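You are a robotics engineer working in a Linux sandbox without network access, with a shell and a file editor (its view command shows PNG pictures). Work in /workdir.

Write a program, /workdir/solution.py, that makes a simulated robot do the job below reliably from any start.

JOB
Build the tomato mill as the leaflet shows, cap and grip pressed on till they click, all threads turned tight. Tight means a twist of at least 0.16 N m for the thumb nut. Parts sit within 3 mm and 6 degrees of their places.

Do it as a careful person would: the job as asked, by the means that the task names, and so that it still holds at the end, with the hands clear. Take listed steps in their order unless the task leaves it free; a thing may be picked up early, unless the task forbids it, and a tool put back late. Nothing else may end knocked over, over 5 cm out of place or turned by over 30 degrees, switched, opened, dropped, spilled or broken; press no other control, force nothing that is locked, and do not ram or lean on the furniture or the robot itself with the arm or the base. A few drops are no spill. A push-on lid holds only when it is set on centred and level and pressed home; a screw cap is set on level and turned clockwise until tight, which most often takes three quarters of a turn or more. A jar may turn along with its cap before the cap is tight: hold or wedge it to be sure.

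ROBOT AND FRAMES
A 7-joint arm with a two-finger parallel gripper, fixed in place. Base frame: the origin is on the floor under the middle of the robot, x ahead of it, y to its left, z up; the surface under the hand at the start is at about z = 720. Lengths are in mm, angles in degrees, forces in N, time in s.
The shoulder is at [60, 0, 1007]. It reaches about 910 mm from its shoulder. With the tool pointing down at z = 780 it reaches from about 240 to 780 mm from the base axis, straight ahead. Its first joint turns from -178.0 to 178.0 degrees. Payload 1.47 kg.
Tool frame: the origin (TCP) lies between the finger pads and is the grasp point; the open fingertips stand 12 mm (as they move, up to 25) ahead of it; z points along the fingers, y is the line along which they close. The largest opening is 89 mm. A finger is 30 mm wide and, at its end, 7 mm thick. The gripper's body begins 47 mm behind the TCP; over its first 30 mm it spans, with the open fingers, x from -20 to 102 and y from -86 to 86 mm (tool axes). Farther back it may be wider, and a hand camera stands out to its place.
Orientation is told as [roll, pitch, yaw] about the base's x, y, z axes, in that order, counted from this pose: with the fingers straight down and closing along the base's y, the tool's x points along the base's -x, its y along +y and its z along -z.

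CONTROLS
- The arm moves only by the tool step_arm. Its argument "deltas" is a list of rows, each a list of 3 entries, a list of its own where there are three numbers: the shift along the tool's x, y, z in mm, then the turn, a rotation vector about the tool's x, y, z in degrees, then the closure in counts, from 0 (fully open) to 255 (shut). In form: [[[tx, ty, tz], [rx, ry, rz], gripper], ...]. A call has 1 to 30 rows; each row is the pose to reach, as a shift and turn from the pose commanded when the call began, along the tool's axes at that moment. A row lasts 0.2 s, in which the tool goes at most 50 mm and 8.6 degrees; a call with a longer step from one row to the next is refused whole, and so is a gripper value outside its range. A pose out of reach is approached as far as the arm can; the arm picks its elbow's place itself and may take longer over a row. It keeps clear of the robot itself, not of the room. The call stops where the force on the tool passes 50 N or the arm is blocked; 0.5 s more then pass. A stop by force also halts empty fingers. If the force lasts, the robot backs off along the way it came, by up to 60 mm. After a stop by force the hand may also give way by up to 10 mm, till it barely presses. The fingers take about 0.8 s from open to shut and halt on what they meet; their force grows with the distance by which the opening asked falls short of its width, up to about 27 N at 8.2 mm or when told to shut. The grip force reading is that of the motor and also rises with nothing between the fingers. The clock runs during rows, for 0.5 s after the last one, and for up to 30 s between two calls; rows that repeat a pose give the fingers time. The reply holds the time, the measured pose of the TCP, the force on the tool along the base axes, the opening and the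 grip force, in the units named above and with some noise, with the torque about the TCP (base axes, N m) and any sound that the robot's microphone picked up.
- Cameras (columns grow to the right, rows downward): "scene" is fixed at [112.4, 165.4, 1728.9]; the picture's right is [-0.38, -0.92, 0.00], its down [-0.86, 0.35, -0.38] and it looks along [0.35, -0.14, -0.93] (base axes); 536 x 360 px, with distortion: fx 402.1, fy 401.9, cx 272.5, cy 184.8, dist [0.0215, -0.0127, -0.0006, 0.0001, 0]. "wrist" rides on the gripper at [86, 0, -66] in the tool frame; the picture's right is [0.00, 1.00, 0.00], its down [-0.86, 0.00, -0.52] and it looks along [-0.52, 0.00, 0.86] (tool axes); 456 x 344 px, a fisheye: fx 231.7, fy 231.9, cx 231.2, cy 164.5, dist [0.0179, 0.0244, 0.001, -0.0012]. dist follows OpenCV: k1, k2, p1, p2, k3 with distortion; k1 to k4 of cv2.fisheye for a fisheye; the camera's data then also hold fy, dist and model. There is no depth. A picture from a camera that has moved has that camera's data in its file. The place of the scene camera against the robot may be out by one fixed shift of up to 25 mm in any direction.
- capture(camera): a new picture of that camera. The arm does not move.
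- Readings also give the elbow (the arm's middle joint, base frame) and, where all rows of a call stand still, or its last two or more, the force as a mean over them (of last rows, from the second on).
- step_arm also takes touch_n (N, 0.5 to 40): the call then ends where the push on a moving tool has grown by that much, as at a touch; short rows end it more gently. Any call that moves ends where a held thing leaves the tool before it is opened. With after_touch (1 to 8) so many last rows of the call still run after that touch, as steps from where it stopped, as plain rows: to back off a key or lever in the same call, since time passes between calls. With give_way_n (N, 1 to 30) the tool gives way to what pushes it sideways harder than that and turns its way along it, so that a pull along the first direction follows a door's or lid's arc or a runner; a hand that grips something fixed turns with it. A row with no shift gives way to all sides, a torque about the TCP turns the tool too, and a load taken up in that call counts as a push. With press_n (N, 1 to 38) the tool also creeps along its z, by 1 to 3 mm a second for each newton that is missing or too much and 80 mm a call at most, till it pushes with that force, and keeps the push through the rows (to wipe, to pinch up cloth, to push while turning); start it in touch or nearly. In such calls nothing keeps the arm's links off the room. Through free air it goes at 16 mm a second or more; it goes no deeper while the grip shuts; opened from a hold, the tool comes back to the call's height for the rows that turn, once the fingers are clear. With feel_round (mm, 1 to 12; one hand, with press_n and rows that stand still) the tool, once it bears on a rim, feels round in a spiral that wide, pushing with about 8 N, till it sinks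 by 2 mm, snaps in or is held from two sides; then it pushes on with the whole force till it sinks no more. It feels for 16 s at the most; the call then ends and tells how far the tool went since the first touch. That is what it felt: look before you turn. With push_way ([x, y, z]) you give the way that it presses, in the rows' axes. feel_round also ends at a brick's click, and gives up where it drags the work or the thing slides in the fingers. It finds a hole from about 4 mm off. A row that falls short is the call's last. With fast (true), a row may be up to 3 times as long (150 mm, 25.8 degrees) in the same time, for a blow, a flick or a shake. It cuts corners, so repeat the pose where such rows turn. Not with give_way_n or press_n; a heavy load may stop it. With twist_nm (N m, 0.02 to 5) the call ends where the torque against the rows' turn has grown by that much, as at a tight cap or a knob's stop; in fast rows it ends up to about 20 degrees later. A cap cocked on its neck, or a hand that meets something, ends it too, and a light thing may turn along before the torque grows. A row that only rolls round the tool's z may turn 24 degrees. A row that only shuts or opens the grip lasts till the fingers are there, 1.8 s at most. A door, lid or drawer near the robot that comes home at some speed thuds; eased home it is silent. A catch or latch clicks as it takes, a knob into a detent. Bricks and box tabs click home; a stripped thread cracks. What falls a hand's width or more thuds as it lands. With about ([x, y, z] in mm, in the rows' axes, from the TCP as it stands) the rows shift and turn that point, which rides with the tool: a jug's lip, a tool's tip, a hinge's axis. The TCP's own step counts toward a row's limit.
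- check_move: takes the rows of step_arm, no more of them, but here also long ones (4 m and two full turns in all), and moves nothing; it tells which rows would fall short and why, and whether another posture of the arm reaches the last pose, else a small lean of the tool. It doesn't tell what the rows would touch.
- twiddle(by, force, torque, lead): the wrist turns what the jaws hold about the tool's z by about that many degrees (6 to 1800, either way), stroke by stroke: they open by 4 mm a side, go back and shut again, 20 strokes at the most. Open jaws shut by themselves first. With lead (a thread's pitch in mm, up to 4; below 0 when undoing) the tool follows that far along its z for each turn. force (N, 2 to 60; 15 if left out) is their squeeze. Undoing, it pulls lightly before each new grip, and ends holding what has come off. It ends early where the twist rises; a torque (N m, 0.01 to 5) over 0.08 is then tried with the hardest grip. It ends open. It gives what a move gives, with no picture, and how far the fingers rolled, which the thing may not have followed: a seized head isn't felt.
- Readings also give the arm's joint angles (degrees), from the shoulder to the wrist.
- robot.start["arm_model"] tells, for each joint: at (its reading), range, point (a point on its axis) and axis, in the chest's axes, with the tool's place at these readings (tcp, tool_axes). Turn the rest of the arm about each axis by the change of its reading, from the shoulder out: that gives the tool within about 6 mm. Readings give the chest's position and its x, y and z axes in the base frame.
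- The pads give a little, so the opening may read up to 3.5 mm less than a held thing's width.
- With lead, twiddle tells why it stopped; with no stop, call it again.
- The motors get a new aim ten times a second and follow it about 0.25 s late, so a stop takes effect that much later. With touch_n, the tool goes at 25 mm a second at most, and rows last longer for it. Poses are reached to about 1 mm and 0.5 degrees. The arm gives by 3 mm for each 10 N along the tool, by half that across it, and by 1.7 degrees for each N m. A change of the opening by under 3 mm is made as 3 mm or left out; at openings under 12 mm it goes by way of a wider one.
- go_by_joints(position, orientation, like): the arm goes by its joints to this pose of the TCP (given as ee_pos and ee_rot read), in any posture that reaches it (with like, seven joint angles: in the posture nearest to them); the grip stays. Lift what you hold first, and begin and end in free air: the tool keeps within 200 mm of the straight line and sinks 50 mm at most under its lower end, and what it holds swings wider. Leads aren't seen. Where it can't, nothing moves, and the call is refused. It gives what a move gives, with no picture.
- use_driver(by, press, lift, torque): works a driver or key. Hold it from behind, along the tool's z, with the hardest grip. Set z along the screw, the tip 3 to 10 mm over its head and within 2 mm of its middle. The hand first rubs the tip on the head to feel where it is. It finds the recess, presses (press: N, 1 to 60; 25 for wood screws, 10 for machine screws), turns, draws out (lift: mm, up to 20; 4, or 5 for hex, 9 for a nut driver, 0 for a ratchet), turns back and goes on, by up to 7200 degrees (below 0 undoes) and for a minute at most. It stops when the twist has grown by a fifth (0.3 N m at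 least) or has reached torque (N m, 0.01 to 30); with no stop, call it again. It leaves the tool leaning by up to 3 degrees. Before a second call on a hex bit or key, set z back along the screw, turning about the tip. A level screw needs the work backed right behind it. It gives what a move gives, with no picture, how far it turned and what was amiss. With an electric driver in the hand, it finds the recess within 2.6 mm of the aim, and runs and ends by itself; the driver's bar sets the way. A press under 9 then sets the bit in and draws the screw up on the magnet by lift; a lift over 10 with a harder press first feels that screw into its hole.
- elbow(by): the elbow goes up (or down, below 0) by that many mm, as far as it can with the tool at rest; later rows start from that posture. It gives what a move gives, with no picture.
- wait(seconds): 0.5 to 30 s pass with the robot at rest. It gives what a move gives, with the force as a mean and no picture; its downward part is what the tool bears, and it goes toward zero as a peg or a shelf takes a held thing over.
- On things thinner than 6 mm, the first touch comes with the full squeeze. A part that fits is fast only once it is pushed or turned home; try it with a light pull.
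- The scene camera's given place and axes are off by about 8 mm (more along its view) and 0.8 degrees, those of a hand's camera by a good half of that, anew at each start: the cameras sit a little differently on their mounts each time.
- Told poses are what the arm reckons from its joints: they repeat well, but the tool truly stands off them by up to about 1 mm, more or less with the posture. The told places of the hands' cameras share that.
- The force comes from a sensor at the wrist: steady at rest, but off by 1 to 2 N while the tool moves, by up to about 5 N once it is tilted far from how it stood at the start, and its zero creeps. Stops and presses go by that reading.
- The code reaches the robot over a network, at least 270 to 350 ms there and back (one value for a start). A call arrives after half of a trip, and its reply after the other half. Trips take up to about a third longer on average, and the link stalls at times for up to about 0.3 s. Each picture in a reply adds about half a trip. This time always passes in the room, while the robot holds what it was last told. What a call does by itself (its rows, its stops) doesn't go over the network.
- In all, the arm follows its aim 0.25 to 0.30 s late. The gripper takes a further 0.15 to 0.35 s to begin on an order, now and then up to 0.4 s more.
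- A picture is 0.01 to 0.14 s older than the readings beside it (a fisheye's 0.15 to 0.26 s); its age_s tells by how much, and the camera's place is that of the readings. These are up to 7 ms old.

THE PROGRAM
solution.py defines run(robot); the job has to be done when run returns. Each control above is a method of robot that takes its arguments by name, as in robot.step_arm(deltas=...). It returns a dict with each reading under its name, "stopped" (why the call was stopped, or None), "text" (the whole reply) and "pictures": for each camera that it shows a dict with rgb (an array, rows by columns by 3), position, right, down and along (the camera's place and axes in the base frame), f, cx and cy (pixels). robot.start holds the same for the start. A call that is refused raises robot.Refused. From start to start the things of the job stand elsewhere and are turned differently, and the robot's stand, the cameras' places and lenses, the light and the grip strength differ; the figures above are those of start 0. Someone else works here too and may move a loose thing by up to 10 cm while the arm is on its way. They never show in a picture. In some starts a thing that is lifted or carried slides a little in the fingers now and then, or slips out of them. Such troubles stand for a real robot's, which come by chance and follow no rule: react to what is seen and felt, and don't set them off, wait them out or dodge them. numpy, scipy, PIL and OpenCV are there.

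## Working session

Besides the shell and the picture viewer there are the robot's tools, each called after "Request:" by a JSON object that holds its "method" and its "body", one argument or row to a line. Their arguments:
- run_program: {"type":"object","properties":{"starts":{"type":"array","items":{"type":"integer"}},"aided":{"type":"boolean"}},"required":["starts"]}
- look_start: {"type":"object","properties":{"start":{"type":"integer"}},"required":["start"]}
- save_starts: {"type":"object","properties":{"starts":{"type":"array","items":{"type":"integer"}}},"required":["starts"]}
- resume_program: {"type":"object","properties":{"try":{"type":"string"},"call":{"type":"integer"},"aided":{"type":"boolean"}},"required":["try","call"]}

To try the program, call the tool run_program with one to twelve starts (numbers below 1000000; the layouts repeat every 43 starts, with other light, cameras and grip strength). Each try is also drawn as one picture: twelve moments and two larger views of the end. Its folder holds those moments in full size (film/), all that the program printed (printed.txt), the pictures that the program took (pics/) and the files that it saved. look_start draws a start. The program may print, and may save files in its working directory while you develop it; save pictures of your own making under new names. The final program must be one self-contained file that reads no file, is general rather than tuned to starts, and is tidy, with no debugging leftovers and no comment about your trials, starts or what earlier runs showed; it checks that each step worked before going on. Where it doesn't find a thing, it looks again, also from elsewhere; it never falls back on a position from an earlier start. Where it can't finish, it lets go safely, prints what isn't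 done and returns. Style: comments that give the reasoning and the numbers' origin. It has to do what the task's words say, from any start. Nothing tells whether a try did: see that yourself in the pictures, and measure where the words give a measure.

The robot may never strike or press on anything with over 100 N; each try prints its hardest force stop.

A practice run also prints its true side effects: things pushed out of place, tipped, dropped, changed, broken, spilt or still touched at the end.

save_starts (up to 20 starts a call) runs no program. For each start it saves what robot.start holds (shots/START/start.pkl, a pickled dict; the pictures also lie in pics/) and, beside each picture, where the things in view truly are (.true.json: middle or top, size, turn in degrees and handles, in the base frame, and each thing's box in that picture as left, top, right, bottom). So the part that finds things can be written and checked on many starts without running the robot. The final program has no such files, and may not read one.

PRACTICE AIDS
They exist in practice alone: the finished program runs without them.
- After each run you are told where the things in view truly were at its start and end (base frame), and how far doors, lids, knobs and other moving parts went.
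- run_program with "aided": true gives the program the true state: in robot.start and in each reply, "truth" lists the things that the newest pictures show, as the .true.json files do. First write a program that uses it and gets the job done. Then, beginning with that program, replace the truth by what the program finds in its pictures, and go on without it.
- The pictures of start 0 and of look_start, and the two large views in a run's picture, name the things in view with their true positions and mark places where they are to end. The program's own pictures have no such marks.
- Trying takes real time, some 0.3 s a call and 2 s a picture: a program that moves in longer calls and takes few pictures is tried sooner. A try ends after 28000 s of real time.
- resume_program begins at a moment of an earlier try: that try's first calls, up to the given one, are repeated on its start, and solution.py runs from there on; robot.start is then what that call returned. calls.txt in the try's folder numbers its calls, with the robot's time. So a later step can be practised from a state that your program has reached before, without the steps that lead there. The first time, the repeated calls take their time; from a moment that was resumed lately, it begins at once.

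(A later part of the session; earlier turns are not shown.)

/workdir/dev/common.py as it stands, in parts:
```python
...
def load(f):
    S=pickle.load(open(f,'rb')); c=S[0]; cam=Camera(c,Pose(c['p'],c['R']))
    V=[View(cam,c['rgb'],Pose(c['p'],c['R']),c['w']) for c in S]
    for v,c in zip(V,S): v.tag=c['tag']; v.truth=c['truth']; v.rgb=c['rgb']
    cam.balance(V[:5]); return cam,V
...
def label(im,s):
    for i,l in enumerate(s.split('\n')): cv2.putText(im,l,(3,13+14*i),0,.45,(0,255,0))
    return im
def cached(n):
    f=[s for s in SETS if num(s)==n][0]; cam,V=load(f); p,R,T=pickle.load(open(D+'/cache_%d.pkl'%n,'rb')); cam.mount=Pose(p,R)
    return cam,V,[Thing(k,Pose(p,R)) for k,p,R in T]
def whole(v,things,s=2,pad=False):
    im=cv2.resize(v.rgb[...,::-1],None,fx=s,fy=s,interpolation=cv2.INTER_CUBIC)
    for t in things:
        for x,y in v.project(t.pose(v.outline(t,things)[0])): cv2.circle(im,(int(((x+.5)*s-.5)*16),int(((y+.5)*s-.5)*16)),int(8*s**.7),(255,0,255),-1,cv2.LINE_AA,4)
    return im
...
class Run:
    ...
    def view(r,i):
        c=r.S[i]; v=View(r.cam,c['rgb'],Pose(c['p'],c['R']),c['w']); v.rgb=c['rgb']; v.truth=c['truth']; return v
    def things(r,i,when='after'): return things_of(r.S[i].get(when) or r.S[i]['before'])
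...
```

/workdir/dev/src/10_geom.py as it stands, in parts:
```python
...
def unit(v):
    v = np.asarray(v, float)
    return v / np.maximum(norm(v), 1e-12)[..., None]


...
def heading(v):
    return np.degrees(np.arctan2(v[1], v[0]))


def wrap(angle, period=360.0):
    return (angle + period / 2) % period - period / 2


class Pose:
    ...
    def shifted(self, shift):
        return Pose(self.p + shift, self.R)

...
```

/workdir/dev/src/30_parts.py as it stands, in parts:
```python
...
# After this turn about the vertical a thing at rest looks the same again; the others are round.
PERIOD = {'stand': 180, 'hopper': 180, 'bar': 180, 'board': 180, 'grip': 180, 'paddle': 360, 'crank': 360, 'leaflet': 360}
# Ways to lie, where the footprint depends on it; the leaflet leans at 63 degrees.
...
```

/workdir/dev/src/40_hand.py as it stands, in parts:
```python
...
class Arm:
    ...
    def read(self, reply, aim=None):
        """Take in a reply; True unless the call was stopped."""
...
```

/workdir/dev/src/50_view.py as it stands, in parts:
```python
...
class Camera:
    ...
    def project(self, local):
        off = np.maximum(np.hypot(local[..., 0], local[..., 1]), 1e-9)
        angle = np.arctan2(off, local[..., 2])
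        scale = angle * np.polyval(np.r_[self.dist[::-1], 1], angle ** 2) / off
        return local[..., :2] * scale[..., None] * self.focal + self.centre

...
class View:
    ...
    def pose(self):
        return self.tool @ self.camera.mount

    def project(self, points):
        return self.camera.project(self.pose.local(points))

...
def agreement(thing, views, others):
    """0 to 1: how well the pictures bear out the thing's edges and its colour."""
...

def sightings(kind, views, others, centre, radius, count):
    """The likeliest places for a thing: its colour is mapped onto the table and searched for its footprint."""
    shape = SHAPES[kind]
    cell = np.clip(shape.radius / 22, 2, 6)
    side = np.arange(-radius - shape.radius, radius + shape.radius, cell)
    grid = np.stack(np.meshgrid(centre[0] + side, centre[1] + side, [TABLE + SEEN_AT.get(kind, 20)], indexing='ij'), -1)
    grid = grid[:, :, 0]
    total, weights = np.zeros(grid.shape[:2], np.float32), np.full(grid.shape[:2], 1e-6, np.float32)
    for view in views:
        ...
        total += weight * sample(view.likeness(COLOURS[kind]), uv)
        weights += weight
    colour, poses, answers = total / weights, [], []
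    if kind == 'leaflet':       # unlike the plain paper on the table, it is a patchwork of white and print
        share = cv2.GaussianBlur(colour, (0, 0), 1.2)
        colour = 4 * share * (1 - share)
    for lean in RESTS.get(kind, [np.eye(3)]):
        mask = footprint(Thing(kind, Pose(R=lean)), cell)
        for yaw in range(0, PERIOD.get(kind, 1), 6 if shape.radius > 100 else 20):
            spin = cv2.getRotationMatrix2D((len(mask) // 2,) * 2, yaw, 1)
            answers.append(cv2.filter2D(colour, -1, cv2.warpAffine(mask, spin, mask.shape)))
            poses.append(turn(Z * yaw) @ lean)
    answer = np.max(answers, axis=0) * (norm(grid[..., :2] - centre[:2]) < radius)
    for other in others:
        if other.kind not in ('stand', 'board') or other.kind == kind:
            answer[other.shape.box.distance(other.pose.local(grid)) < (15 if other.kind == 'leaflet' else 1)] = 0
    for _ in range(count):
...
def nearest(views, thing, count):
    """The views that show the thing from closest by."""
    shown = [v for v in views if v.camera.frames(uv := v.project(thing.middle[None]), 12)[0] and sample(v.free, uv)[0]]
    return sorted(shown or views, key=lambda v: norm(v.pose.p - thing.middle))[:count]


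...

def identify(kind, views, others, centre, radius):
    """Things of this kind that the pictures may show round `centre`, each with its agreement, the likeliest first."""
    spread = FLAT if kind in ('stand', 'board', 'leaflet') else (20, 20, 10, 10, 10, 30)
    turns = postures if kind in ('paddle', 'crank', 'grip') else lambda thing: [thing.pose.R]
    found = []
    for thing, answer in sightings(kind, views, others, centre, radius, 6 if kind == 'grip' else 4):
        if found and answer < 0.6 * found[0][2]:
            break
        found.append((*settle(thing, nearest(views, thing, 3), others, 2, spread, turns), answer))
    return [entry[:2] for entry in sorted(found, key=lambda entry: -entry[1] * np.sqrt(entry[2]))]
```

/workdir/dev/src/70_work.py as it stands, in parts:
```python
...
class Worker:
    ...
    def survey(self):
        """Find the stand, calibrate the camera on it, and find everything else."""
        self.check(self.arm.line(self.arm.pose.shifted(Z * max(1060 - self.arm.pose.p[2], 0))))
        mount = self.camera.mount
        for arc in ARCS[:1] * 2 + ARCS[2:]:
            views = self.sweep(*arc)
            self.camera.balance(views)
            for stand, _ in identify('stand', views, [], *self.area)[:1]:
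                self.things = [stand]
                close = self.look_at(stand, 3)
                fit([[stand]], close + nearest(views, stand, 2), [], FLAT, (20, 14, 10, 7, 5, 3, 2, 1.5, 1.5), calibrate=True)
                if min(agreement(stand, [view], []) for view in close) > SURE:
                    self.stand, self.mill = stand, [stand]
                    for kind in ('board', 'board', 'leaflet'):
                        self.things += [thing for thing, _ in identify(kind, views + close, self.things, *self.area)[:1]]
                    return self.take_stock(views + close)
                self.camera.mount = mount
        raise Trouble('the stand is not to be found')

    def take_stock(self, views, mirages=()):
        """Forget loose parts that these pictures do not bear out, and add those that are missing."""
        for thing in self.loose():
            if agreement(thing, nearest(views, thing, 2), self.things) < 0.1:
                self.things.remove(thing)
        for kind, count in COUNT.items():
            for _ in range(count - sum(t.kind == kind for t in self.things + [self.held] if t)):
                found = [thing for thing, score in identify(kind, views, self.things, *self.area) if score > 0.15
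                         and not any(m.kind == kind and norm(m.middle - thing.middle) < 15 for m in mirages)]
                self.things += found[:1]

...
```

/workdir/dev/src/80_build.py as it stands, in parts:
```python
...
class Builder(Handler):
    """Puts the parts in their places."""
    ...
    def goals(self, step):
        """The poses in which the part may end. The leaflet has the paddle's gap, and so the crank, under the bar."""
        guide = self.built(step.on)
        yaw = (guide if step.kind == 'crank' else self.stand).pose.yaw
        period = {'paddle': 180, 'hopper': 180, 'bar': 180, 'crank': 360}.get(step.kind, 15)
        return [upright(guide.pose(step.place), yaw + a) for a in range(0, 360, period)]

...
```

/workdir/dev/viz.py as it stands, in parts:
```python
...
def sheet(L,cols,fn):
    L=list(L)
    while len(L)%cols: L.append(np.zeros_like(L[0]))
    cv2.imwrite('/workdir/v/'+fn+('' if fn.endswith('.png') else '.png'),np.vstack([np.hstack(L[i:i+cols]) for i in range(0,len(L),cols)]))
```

```bash
cd /workdir/runs; awk '/=== hopper/,/=== sieve/' 014_start1/log.txt | cut -c1-200 | head -42; awk '/=== call/,/=== bowl/' 014_start3/log.txt | cut -c1-220 | head -32
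```

```text
do === hopper call 76 mark 2 t 183 (9.5s)
  #77 186s go_b  p [514.2 277.1 904.3] F [-0.4 0.0 0.5] T [0.01 -0.04 0.00] w 88.7  
  #78 188s go_b  p [452.0 415.3 878.7] F [-0.2 0.0 0.5] T [-0.03 0.00 -0.02] w 88.7  
  #79 picture 22
  #80 191s go_b  p [451.7 415.2 878.7] F [-0.3 0.2 0.6] T [-0.05 0.01 -0.03] w 88.7  
  #81 picture 23
locate sieve [537.1 503.1 740.2] tilt 0.7 yaw -0.5 err [2.1 1.1 -0.8] true tilt 0 yaw -85 sc [0.81 0.81] (1.0s)
plan lean -30 cost 3.4 tool [-4.4 0.0 33.3] open 27 goal [485.8 123.3 790.5] tilt 0 (3.2s)
  #82 197s step1  p [451.3 415.5 879.0] F [-0.3 0.4 0.8] T [-0.08 0.01 -0.05] w 26.8  
  #83 199s go_b  p [536.1 474.1 807.0] F [0.0 0.4 0.0] T [-0.06 -0.02 -0.01] w 26.8  
  #84 picture 24
  #85 201s step1  p [534.4 483.1 790.2] F [-0.1 0.4 0.0] T [-0.06 -0.01 -0.02] w 26.8  
  #86 205s step13 {'touch_n': 5} p [534.8 498.7 764.7] F [0.1 0.6 0.3] T [-0.10 0.00 0.00] w 26.8  
  #87 206s step1  p [534.5 498.8 764.4] F [-0.2 0.7 0.3] T [-0.12 0.01 -0.01] w 12.1  
  #88 208s step5  p [534.7 498.5 808.8] F [0.0 0.6 -1.1] T [-0.09 -0.01 -0.01] w 12.1  
TROUBLE no clear way
  #89 210s wait {'seconds': 0.5} p [535.0 498.6 809.0] F [0.0 0.6 -1.1] T [-0.08 0.00 0.00] w 12.1  
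  #90 213s step9 {'touch_n': 12} p [534.6 499.3 829.8] F [0.1 0.7 -1.1] T [-0.10 -0.01 -0.01] w 12.1  
  #91 216s step9 {'touch_n': 12} p [535.0 499.2 848.7] F [0.0 0.5 -1.1] T [-0.06 -0.01 -0.01] w 12.1  
  #92 218s step9 {'touch_n': 12} p [535.0 499.0 868.9] F [0.1 0.5 -1.1] T [-0.07 0.01 0.00] w 12.1  
  #93 221s step9 {'touch_n': 12} p [534.4 499.4 888.9] F [0.1 0.6 -1.0] T [-0.08 0.00 -0.01] w 12.1  
  #94 224s step9 {'touch_n': 12} p [535.1 499.2 909.1] F [0.0 0.6 -1.1] T [-0.08 0.00 -0.01] w 12.1  
  #95 226s step9 {'touch_n': 12} p [535.1 499.2 929.5] F [0.1 0.6 -1.2] T [-0.07 0.01 -0.01] w 12.1  
  #96 229s step9 {'touch_n': 12} p [534.9 498.7 949.1] F [0.1 0.7 -1.1] T [-0.09 0.01 -0.01] w 12.1  
  #97 232s step9 {'touch_n': 12} p [534.6 499.2 969.0] F [0.1 0.6 -1.1] T [-0.07 0.01 0.00] w 12.1  
TROUBLE no clear way
  #98 234s wait {'seconds': 0.5} p [534.6 499.3 968.7] F [0.1 0.5 -1.1] T [-0.06 0.01 0.00] w 12.1  
  #99 236s step9 {'touch_n': 12} p [534.9 499.5 990.0] F [0.2 0.5 -0.9] T [-0.08 0.02 0.00] w 12.1  
  #100 239s step9 {'touch_n': 12} p [535.1 499.0 1009.4] F [0.1 0.6 -1.0] T [-0.08 0.01 0.00] w 12.1  
  #101 242s step9 {'touch_n': 12} p [535.4 499.2 1029.9] F [0.1 0.6 -1.0] T [-0.09 0.01 -0.01] w 12.1  
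  #102 244s step9 {'touch_n': 12} p [534.6 499.5 1049.0] F [0.2 0.7 -1.1] T [-0.09 0.01 0.00] w 12.1  
  #103 247s step1  p [535.1 498.6 1079.9] F [0.0 0.7 -0.9] T [-0.10 0.00 -0.01] w 12.1  
  #104 250s go_b  p [401.7 361.0 1079.7] F [0.9 0.5 -1.9] T [-0.08 0.17 0.01] w 12.1  
  #105 254s step8  p [402.9 360.6 792.4] F [1.0 0.6 -1.9] T [-0.09 0.18 0.02] w 12.1  
  #106 picture 25
see_in_hand d [-0.29 0.42 -0.45] rot [-0.0 0.0 0.0] sc 0.76 sieve [398.6 360.3 770.3] tilt 0.2 yaw 179.8 err [-0.4 0.3 0.3] true tilt 0 yaw 7 (0.5s)
  #107 256s step1  p [403.4 361.3 779.1] F [1.1 0.5 -1.7] T [-0.08 0.19 0.02] w 12.1  
  #108 260s step14 {'touch_n': 3} p [402.8 361.2 764.1] F [1.0 0.6 -0.6] T [-0.08 0.18 0.02] w 12.1 STOP stopped in row 14: touch 
  #109 262s step1  p [401.7 360.8 764.0] F [0.9 0.5 -0.6] T [-0.08 0.17 0.02] w 20.9  
  #110 264s step4  p [412.6 361.4 781.3] F [0.8 0.6 -0.9] T [-0.09 0.17 0.01] w 20.9  
  #111 265s step1  p [426.9 360.8 806.8] F [0.9 0.6 -0.9] T [-0.09 0.19 0.02] w 20.9  
  #112 267s go_b  p [398.7 360.4 845.8] F [0.4 0.2 -0.2] T [-0.02 0.06 -0.01] w 20.9  
survey === call 19 (60.6s)
  #20 66s go_b  p [662.4 127.4 945.6] F [0.2 -0.1 0.1] T [0.01 0.03 -0.01] w 89.0  
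  #21 68s go_b  p [726.4 220.1 867.7] F [0.0 0.0 0.2] T [0.00 0.00 0.00] w 89.0  
  #22 picture 8
  #23 72s go_b  p [727.0 220.5 866.7] F [0.1 -0.1 0.0] T [0.02 0.01 0.00] w 89.0  
  #24 picture 9
locate bowl [726.7 222.4 755.2] tilt 13.5 yaw 0.2 err [-0.3 0.4 2.2] true tilt 13 yaw 65 sc [0.47 0.51] (1.5s)
plan lean 0 cost 0.7 tool [0.0 56.3 54.1] open 25 goal [544.8 42.0 731.5] tilt 0 (0.5s)
  #25 76s step1  p [727.2 220.4 867.0] F [0.2 -0.1 -0.1] T [0.02 0.02 0.01] w 25.0  
  #26 80s go_b  p [713.0 164.3 836.6] F [0.2 -0.2 -0.3] T [0.03 0.04 0.01] w 25.0  
  #27 picture 10
  #28 82s step1  p [715.4 166.3 818.0] F [0.3 -0.2 0.1] T [0.02 0.04 0.01] w 25.0  
  #29 86s step13 {'touch_n': 5} p [711.3 170.2 788.2] F [0.2 -0.2 0.0] T [0.03 0.03 0.00] w 25.0  
  #30 88s step1  p [711.7 170.5 788.8] F [0.4 0.2 1.0] T [0.17 0.02 -0.02] w 6.1  
  #31 90s step5  p [710.7 170.6 832.9] F [0.1 -0.1 -1.4] T [-0.05 0.04 0.00] w 6.1  
  #32 92s go_b  p [661.9 82.0 931.0] F [0.4 -0.3 1.2] T [-0.04 0.04 0.01] w 0.0 STOP the held thing left the tool; the commanded pose is now the measured one 
TROUBLE a move was stopped (the held thing left the tool; the commanded pose is now the measured one)
  #33 93s wait {'seconds': 0.5} p [662.6 82.7 930.5] F [0.2 -0.1 0.0] T [0.02 0.03 0.01] w 0.0  
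  #34 95s step1  p [662.6 82.7 930.6] F [0.2 -0.2 0.0] T [0.03 0.03 0.01] w 89.0  
  #35 98s go_b  p [544.6 42.2 871.4] F [0.2 -0.1 0.0] T [0.01 0.04 -0.02] w 89.0  
  #36 picture 11
  #37 101s go_b  p [545.1 42.3 870.8] F [0.1 -0.2 0.0] T [0.02 0.01 -0.01] w 89.0  
  #38 picture 12
see_mill d [-0.15 0.25 0.66] sc 0.76 stand [544.8 42.3 808.4] tilt 0.1 yaw 84.4 err [-0.2 -0.7 0.4] true tilt 0 yaw 85 (0.3s)
inspect False off [1.6 0.2 12.1] sc 0.04 bowl [546.4 42.0 769.5] tilt 1.3 yaw -142.6 err [-167.6 -112.0 24.5] true tilt 0 yaw 97 (2.2s)
  #39 106s go_b  p [393.2 -274.3 1038.6] F [-0.2 -0.2 -0.3] T [0.00 -0.05 0.00] w 89.0  
  #40 picture 13
  #41 108s go_b  p [490.8 -32.9 1038.2] F [-0.3 -0.4 -0.1] T [0.05 -0.06 0.02] w 89.0  
  #42 picture 14
  #43 111s go_b  p [431.1 220.2 1037.9] F [0.0 -0.6 0.1] T [0.07 0.01 0.04] w 89.0  
  #44 picture 15
  #45 113s go_b  p [238.1 393.2 1038.3] F [-0.1 -0.5 0.1] T [0.03 0.01 0.01] w 89.0  
```

```bash
cd /workdir/runs; for s in 0 1 2 3; do grep -m3 'leaflet\|board' 014_start$s/log.txt; done; cd ../dev; cat > l1.py <<'E'
from common import *
ims=[]
for s in (1,2):
    r=Run('014_start%d'%s); T=r.things(7)
    for i in range(4):
        v=r.view(i); ims.append(whole(v,[t for t in T if t.kind in('leaflet','board')],1))
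sheet('a',ims,4)
E
cat viz.py; OMP_NUM_THREADS=1 python l1.py
```

```text
   board [454.5 -295.6 725.0] tilt 0.3 yaw 90.5
   board [439.9 287.8 724.0] tilt 0.7 yaw 90.5
   leaflet [761.5 -182.0 852.9] tilt 62.9 yaw -92.0
   board [455.2 -140.1 724.4] tilt 0.3 yaw 89.9
   board [443.0 415.0 724.5] tilt 0.3 yaw 95.2
   leaflet [478.1 523.4 853.7] tilt 63.1 yaw 180.0
   board [449.2 -197.0 724.4] tilt 0.2 yaw 92.4
   board [503.3 387.7 723.9] tilt 0.5 yaw 89.9
   leaflet [954.8 160.2 852.9] tilt 63.1 yaw -162.2
   board [555.6 -239.9 724.6] tilt 0.3 yaw 91.8
   board [556.2 339.8 724.0] tilt 0.3 yaw 89.8
   leaflet [1218.5 125.9 853.0] tilt 63.0 yaw -165.5
from base0 import *
def crop(c,P,half,n=400,gain=1.2):
    P=np.asarray(P,float); al=unit(P-c['position']); rt=np.cross(al,[0,0,1.])
    rt=unit(rt) if np.linalg.norm(rt)>.15 else -np.array(c['right']); dn=np.cross(al,rt)
    g=np.linspace(-half,half,n); m=proj(c,P+g[None,:,None]*rt+g[:,None,None]*dn).astype(np.float32)
    return cv2.convertScaleAbs(cv2.remap(c['rgb'][...,::-1].copy(),m[...,0],m[...,1],cv2.INTER_CUBIC),alpha=gain)
def sheet(L,cols,fn):
    L=list(L)
    while len(L)%cols: L.append(np.zeros_like(L[0]))
    cv2.imwrite('/workdir/v/'+fn+('' if fn.endswith('.png') else '.png'),np.vstack([np.hstack(L[i:i+cols]) for i in range(0,len(L),cols)]))Traceback (most recent call last):
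  File "/workdir/dev/l1.py", line 7, in <module>
    sheet('a',ims,4)
    ~~~~~^^^^^^^^^^^
  File "/workdir/dev/viz.py", line 9, in sheet
    while len(L)%cols: L.append(np.zeros_like(L[0]))
          ~~~~~~^~~~~
TypeError: unsupported operand type(s) for %: 'int' and 'list'
```

```bash
cd /workdir/dev; sed -i "s/sheet('a',ims,4)/sheet(ims,4,'a')/" l1.py; OMP_NUM_THREADS=1 python l1.py; python - <<'E'
import json,glob,numpy as np
for n in range(43):
    T=json.load(open('/workdir/shots/%d/pics/000_scene.true.json'%n)) if glob.glob('/workdir/shots/%d/pics/000_scene.true.json'%n) else None
    if T is None: print(glob.glob('/workdir/shots/%d/*/*'%n)); break
    T=T if isinstance(T,list) else T['things']
    d={t['name']:t for t in T}
    f=lambda k:(np.round(d[k]['centre'][:2]).tolist(),d[k]['yaw']) if k in d else None
    print(n,f('mill leaflet'),f('mill stand'),f('mill parts board'),f('hopper board'))
E
```

```text
0 None ([476.0, 1.0], -88.0) ([454.0, -295.0], -90.0) None
1 None ([485.0, 123.0], -159.0) None ([442.0, 414.0], -85.0)
2 None ([464.0, 88.0], -114.0) ([449.0, -197.0], -88.0) None
3 None ([545.0, 43.0], 85.0) None ([555.0, 340.0], -90.0)
4 None ([439.0, 49.0], 85.0) ([455.0, -240.0], -90.0) None
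5 None ([413.0, -10.0], 94.0) None ([446.0, 268.0], -89.0)
6 None ([485.0, 0.0], -90.0) ([433.0, -304.0], -89.0) None
7 None ([459.0, 6.0], -165.0) ([431.0, -297.0], -93.0) None
8 None ([269.0, 414.0], -48.0) None ([81.0, 633.0], -45.0)
9 None ([204.0, 436.0], -141.0) None None
10 None ([402.0, 373.0], 28.0) ([633.0, 152.0], -45.0) None
11 None ([342.0, 366.0], 74.0) ([553.0, 132.0], -41.0) None
12 None ([378.0, 378.0], -45.0) ([543.0, 136.0], -45.0) None
13 None ([409.0, 334.0], -124.0) ([638.0, 141.0], -47.0) None
14 None ([318.0, 369.0], 32.0) ([527.0, 187.0], -45.0) None
15 None ([461.0, -59.0], -15.0) ([452.0, -344.0], -86.0) None
16 None ([373.0, 374.0], -110.0) ([595.0, 184.0], -42.0) None
17 None ([448.0, -54.0], 89.0) None ([455.0, 240.0], -90.0)
18 None ([250.0, 435.0], -129.0) None ([126.0, 651.0], -46.0)
19 None ([485.0, 100.0], -90.0) None ([469.0, 395.0], -90.0)
20 None ([330.0, 394.0], -43.0) None ([117.0, 598.0], -45.0)
21 None ([476.0, -48.0], -89.0) ([455.0, -340.0], -90.0) None
22 None ([379.0, 415.0], 36.0) ([598.0, 188.0], -45.0) None
23 None ([485.0, 0.0], -90.0) ([431.0, -297.0], -91.0) None
24 None ([337.0, 450.0], -43.0) ([527.0, 258.0], -45.0) None
25 None ([383.0, 447.0], -49.0) None ([148.0, 624.0], -45.0)
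26 None ([542.0, 342.0], -42.0) None ([326.0, 510.0], -42.0)
27 None ([463.0, 58.0], -91.0) ([455.0, -240.0], -90.0) None
28 None ([399.0, 482.0], -176.0) None ([187.0, 668.0], -45.0)
29 None ([452.0, 17.0], -178.0) ([456.0, -287.0], -92.0) None
30 None ([205.0, 444.0], -109.0) ([456.0, 258.0], -45.0) None
31 None ([340.0, 351.0], 33.0) ([527.0, 187.0], -45.0) None
32 None ([459.0, 4.0], -91.0) ([444.0, -294.0], -93.0) None
33 None ([257.0, 394.0], 67.0) ([491.0, 223.0], -45.0) None
34 None ([378.0, 321.0], 31.0) None ([183.0, 563.0], -39.0)
35 None ([415.0, -70.0], 171.0) None ([434.0, 227.0], -91.0)
36 None ([376.0, 320.0], -136.0) ([562.0, 152.0], -45.0) None
37 None ([370.0, 341.0], 73.0) ([562.0, 152.0], -45.0) None
38 None ([477.0, -44.0], -92.0) ([455.0, -340.0], -90.0) None
39 None ([405.0, 404.0], -51.0) None ([194.0, 595.0], -42.0)
40 None ([394.0, 323.0], -12.0) ([632.0, 119.0], -45.0) None
41 None ([371.0, 368.0], -44.0) None ([160.0, 576.0], -44.0)
42 None ([485.0, 0.0], -90.0) None ([508.0, 295.0], -90.0)
```

View /workdir/v/a.png

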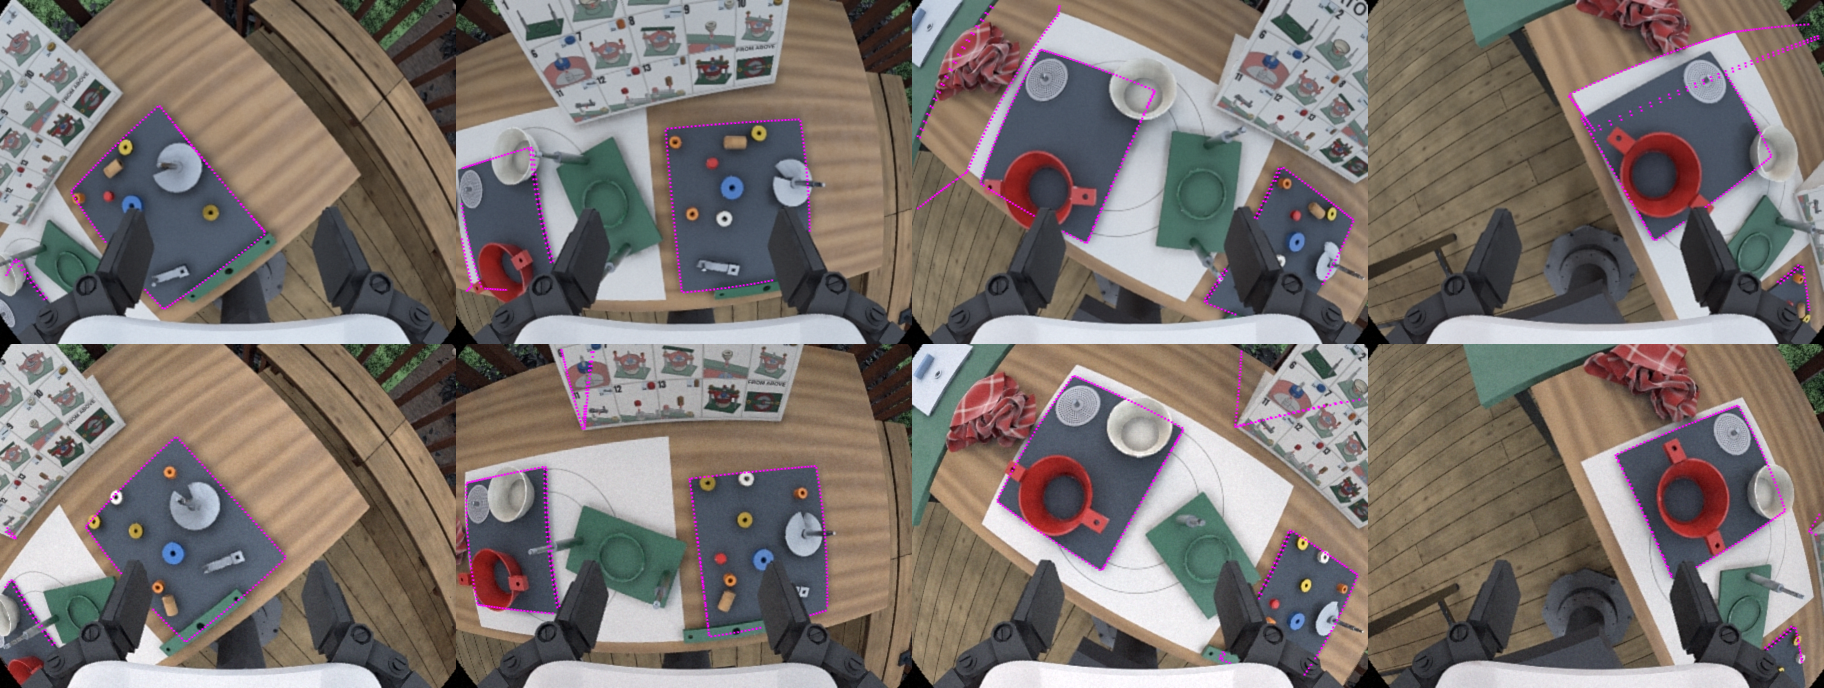

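```bash
cd /workdir/dev; cat > l2.py <<'E'
from common import *
def sets():
    for s in (0,1,2,3):
        r=Run('014_start%d'%s); yield 'r%d'%s,[r.view(i) for i in range(8)],r.things(7)
    for n in (4,5,10,14,15,19,22,26,27,33,36,38,39):
        cam,V,T=cached(n); yield n,V[:8],T
if __name__=='__main__':
  for n,V,T in sets():
    O=[t for t in T if t.kind in('stand','board')]; B=O[1:]
    mid=(B[0].pose.p+B[1].pose.p)/2; al=unit((B[1].pose.p-B[0].pose.p)*[1,1,0]); out=np.cross(al,Z); out*=np.sign(out@mid)
    L=[(t['centre'],t['yaw']) for v in V for t in v.truth or [] if 'leaflet' in t['name']]
    s='%s out %.0f'%(n,heading(out))
    if L: s+=' TRUE d %.0f s %.0f yaw %.0f'%((L[0][0]-mid)@out-28,(L[0][0]-mid)@al,wrap(L[0][1]+90-heading(out)))
    for t,a in sightings('leaflet',V,O,np.array([400,200,0.]),800,4):
        s+=' | d %.0f s %.0f yaw %.0f a %.2f'%((t.middle-mid)@out,(t.middle-mid)@al,wrap(t.pose.yaw+90-heading(out)),a)
    print(s,flush=True)
E
OMP_NUM_THREADS=1 python l2.py
```

```text
r0 out 1 TRUE d 310 s -191 yaw -5 | d 39 s 376 yaw -91 a 0.78 | d 444 s -6 yaw -79 a 0.59 | d 289 s -189 yaw -1 a 0.55 | d 390 s -461 yaw 47 a 0.54
r1 out 1 TRUE d 285 s -157 yaw 6 | d 36 s 385 yaw -91 a 0.68 | d -442 s -55 yaw 17 a 0.63 | d -46 s -352 yaw 89 a 0.58 | d -104 s 16 yaw -1 a 0.54
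r2 out -5 | d -34 s 378 yaw -85 a 0.74 | d 454 s 110 yaw -67 a 0.62 | d -525 s -113 yaw 17 a 0.61 | d 704 s 211 yaw -67 a 0.59
r3 out -0 | d 17 s 371 yaw -90 a 0.74 | d -115 s 101 yaw 0 a 0.59 | d 635 s 78 yaw -72 a 0.59 | d -505 s -32 yaw 6 a 0.57
4 out 1 | d 25 s 377 yaw -91 a 0.75 | d 541 s -33 yaw -85 a 0.64 | d 179 s 200 yaw 179 a 0.56 | d 280 s -215 yaw -7 a 0.56
5 out -1 | d 29 s 395 yaw -89 a 0.65 | d 294 s -93 yaw 1 a 0.57 | d 483 s 59 yaw -89 a 0.55 | d -105 s 105 yaw 1 a 0.52
10 out 41 | d -26 s 372 yaw -89 a 0.73 | d 639 s 23 yaw -77 a 0.66 | d 407 s -16 yaw -83 a 0.59 | d -145 s 87 yaw 7 a 0.55
14 out 44 | d 4 s 385 yaw -92 a 0.66 | d 602 s 82 yaw -80 a 0.60 | d -125 s 111 yaw 4 a 0.53 | d 374 s 25 yaw -74 a 0.48
15 out 3 | d 55 s 377 yaw -93 a 0.76 | d 277 s -258 yaw -3 a 0.55 | d 53 s -56 yaw 87 a 0.54 | d 303 s 155 yaw -3 a 0.49
19 out -2 TRUE d 283 s -126 yaw -7 | d 683 s 179 yaw -70 a 0.66 | d -135 s 235 yaw 2 a 0.64 | d 463 s 101 yaw -70 a 0.59 | d 159 s 249 yaw -178 a 0.50
22 out 45 | d 23 s 372 yaw -93 a 0.71 | d 492 s 110 yaw -69 a 0.57 | d 174 s 193 yaw -177 a 0.52 | d 279 s -126 yaw 3 a 0.52
26 out 46 | d 41 s 371 yaw -94 a 0.71 | d 295 s -210 yaw -4 a 0.60 | d 548 s -23 yaw -82 a 0.55 | d -105 s 38 yaw 2 a 0.51
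27 out 0 | d 19 s 372 yaw -90 a 0.76 | d 636 s 34 yaw -78 a 0.72 | d -114 s 180 yaw -0 a 0.60 | d 408 s -14 yaw -78 a 0.54
33 out 45 | d 611 s 149 yaw -69 a 0.70 | d 22 s 368 yaw -93 a 0.70 | d 390 s 65 yaw -69 a 0.54 | d 262 s -146 yaw 3 a 0.52
36 out 98 | d 546 s 376 yaw -146 a 0.71 | d 494 s -260 yaw -134 a 0.62 | d 202 s -186 yaw -56 a 0.55 | d 405 s 81 yaw 130 a 0.48
38 out 0 | d 23 s 377 yaw -90 a 0.71 | d -115 s 96 yaw -0 a 0.59 | d 515 s -67 yaw -90 a 0.58 | d 275 s -241 yaw -0 a 0.54
39 out 45 | d 20 s 367 yaw -93 a 0.72 | d 328 s -106 yaw -3 a 0.66 | d 488 s 107 yaw -69 a 0.59 | d -118 s 99 yaw 3 a 0.56
```

```bash
cd /workdir/dev; python - <<'E'
import re
def sub(f,a,b):
    s=open('src/'+f).read(); assert s.count(a)==1,(f,a,s.count(a)); open('src/'+f,'w').write(s.replace(a,b))
sub('50_view.py','def sightings(kind, views, others, centre, radius, count):','def sightings(kind, views, others, centre, radius, count, yaws):')
sub('50_view.py','''        for yaw in range(0, PERIOD.get(kind, 1), 6 if shape.radius > 100 else 20):''','''        for yaw in yaws or range(0, PERIOD.get(kind, 1), 6 if shape.radius > 100 else 20):''')
sub('50_view.py','def identify(kind, views, others, centre, radius):','def identify(kind, views, others, centre, radius, yaws=None):')
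sub('50_view.py',"6 if kind == 'grip' else 4):","6 if kind == 'grip' else 4, yaws):")
sub('70_work.py','''                    for kind in ('board', 'board', 'leaflet'):
                        self.things += [thing for thing, _ in identify(kind, views + close, self.things, *self.area)[:1]]
                    return self.take_stock(views + close)''','''                    self.see_furniture(views + close)
                    return self.take_stock(views + close)''')
sub('70_work.py','''    def take_stock(self, views, mirages=()):''','''    def see_furniture(self, views):
        """The two boards, and the leaflet, which stands behind the work and faces the one who does it."""
        for _ in range(2):
            self.things += [board for board, _ in identify('board', views, self.things, *self.area)[:1]]
        board = self.things[-1].pose
        ahead = board.R[:, 1] * np.sign(board.R[:, 1] @ self.stand.middle)
        middle, facing = np.mean([t.middle for t in self.things], axis=0), round(heading(ahead)) - 90
        for leaflet, _ in identify('leaflet', views, self.things, middle + 400 * ahead, 350, range(facing - 12, facing + 13, 4))[:1]:
            leaflet.pose = leaflet.pose.shifted(-12 * ahead)     # to spare, as it is seen only from afar
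            self.things.append(leaflet)

    def take_stock(self, views, mirages=()):''')
sub('30_parts.py',", 'crank': 360, 'leaflet': 360}",", 'crank': 360}")
E
cat > l3.py <<'E'
from l2 import *
class Fake: start=pickle.load(open('../shots/0/start.pkl','rb'))
ims=[]
for n,V,T in sets():
    b=Builder(Fake); b.stand=T[0]; b.things=[T[0]]; t0=time.time(); b.see_furniture(V); B=b.things[1:3]
    mid=(B[0].pose.p+B[1].pose.p)/2; al=unit((B[1].pose.p-B[0].pose.p)*[1,1,0]); out=np.cross(al,Z); out*=np.sign(out@mid); al=np.cross(Z,out)
    t=b.things[-1]
    print(n,'out %.0f'%heading(out),[('%.0f %.2f'%(x.pose.yaw,agreement(x,nearest(V,x,3),b.things))) for x in B],t.kind,'d %.0f s %.0f yaw %.0f %.2f'%((t.middle-mid)@out,(t.middle-mid)@al,wrap(t.pose.yaw+90-heading(out)),0),'%.0fs'%(time.time()-t0),flush=True)
    t.pose=t.pose.shifted(12*out)
    v=min(V[:5],key=lambda v:abs(v.project(t.middle[None])[0,0]-228)); ims.append(label(cv2.resize(whole(v,b.things[1:],1),None,fx=.7,fy=.7,interpolation=cv2.INTER_AREA),str(n)))
sheet(ims,6,'a')
E
OMP_NUM_THREADS=1 python l3.py
```

```text
r0 out 1 ['91 0.61', '90 0.48'] leaflet d 298 s -186 yaw -3 0.00 3s
r1 out 1 ['90 0.65', '95 0.56'] leaflet d 276 s -170 yaw 5 0.00 2s
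r2 out -5 ['92 0.64', '90 0.51'] leaflet d 299 s -121 yaw 9 0.00 2s
r3 out -0 ['92 0.69', '90 0.63'] leaflet d 257 s -186 yaw -2 0.00 3s
4 out 1 ['90 0.66', '90 0.44'] leaflet d 287 s -218 yaw -4 0.00 3s
5 out -1 ['88 0.65', '91 0.49'] leaflet d 325 s -97 yaw -6 0.00 3s
10 out 41 ['135 0.61', '134 0.45'] leaflet d 303 s -191 yaw 10 0.00 2s
14 out 44 ['135 0.58', '133 0.49'] leaflet d 283 s -152 yaw -8 0.00 2s
15 out 3 ['94 0.65', '88 0.57'] leaflet d 290 s -241 yaw -5 0.00 2s
19 out -2 ['95 0.61', '90 0.47'] leaflet d 274 s -123 yaw -7 0.00 3s
22 out 45 ['135 0.67', '138 0.47'] leaflet d 291 s -122 yaw 1 0.00 2s
26 out 46 ['136 0.66', '138 0.44'] leaflet d 306 s -208 yaw -4 0.00 3s
27 out 0 ['90 0.60', '88 0.44'] leaflet d 313 s -188 yaw 4 0.00 2s
33 out 45 ['135 0.72', '134 0.61'] leaflet d 272 s -140 yaw 7 0.00 2s
36 out -69 ['135 0.71', '135 0.71'] leaflet d -156 s 237 yaw 113 0.00 2s
38 out 0 ['90 0.64', '93 0.44'] leaflet d 286 s -234 yaw -0 0.00 4s
39 out 45 ['135 0.67', '138 0.45'] leaflet d 339 s -113 yaw -0 0.00 3s
```

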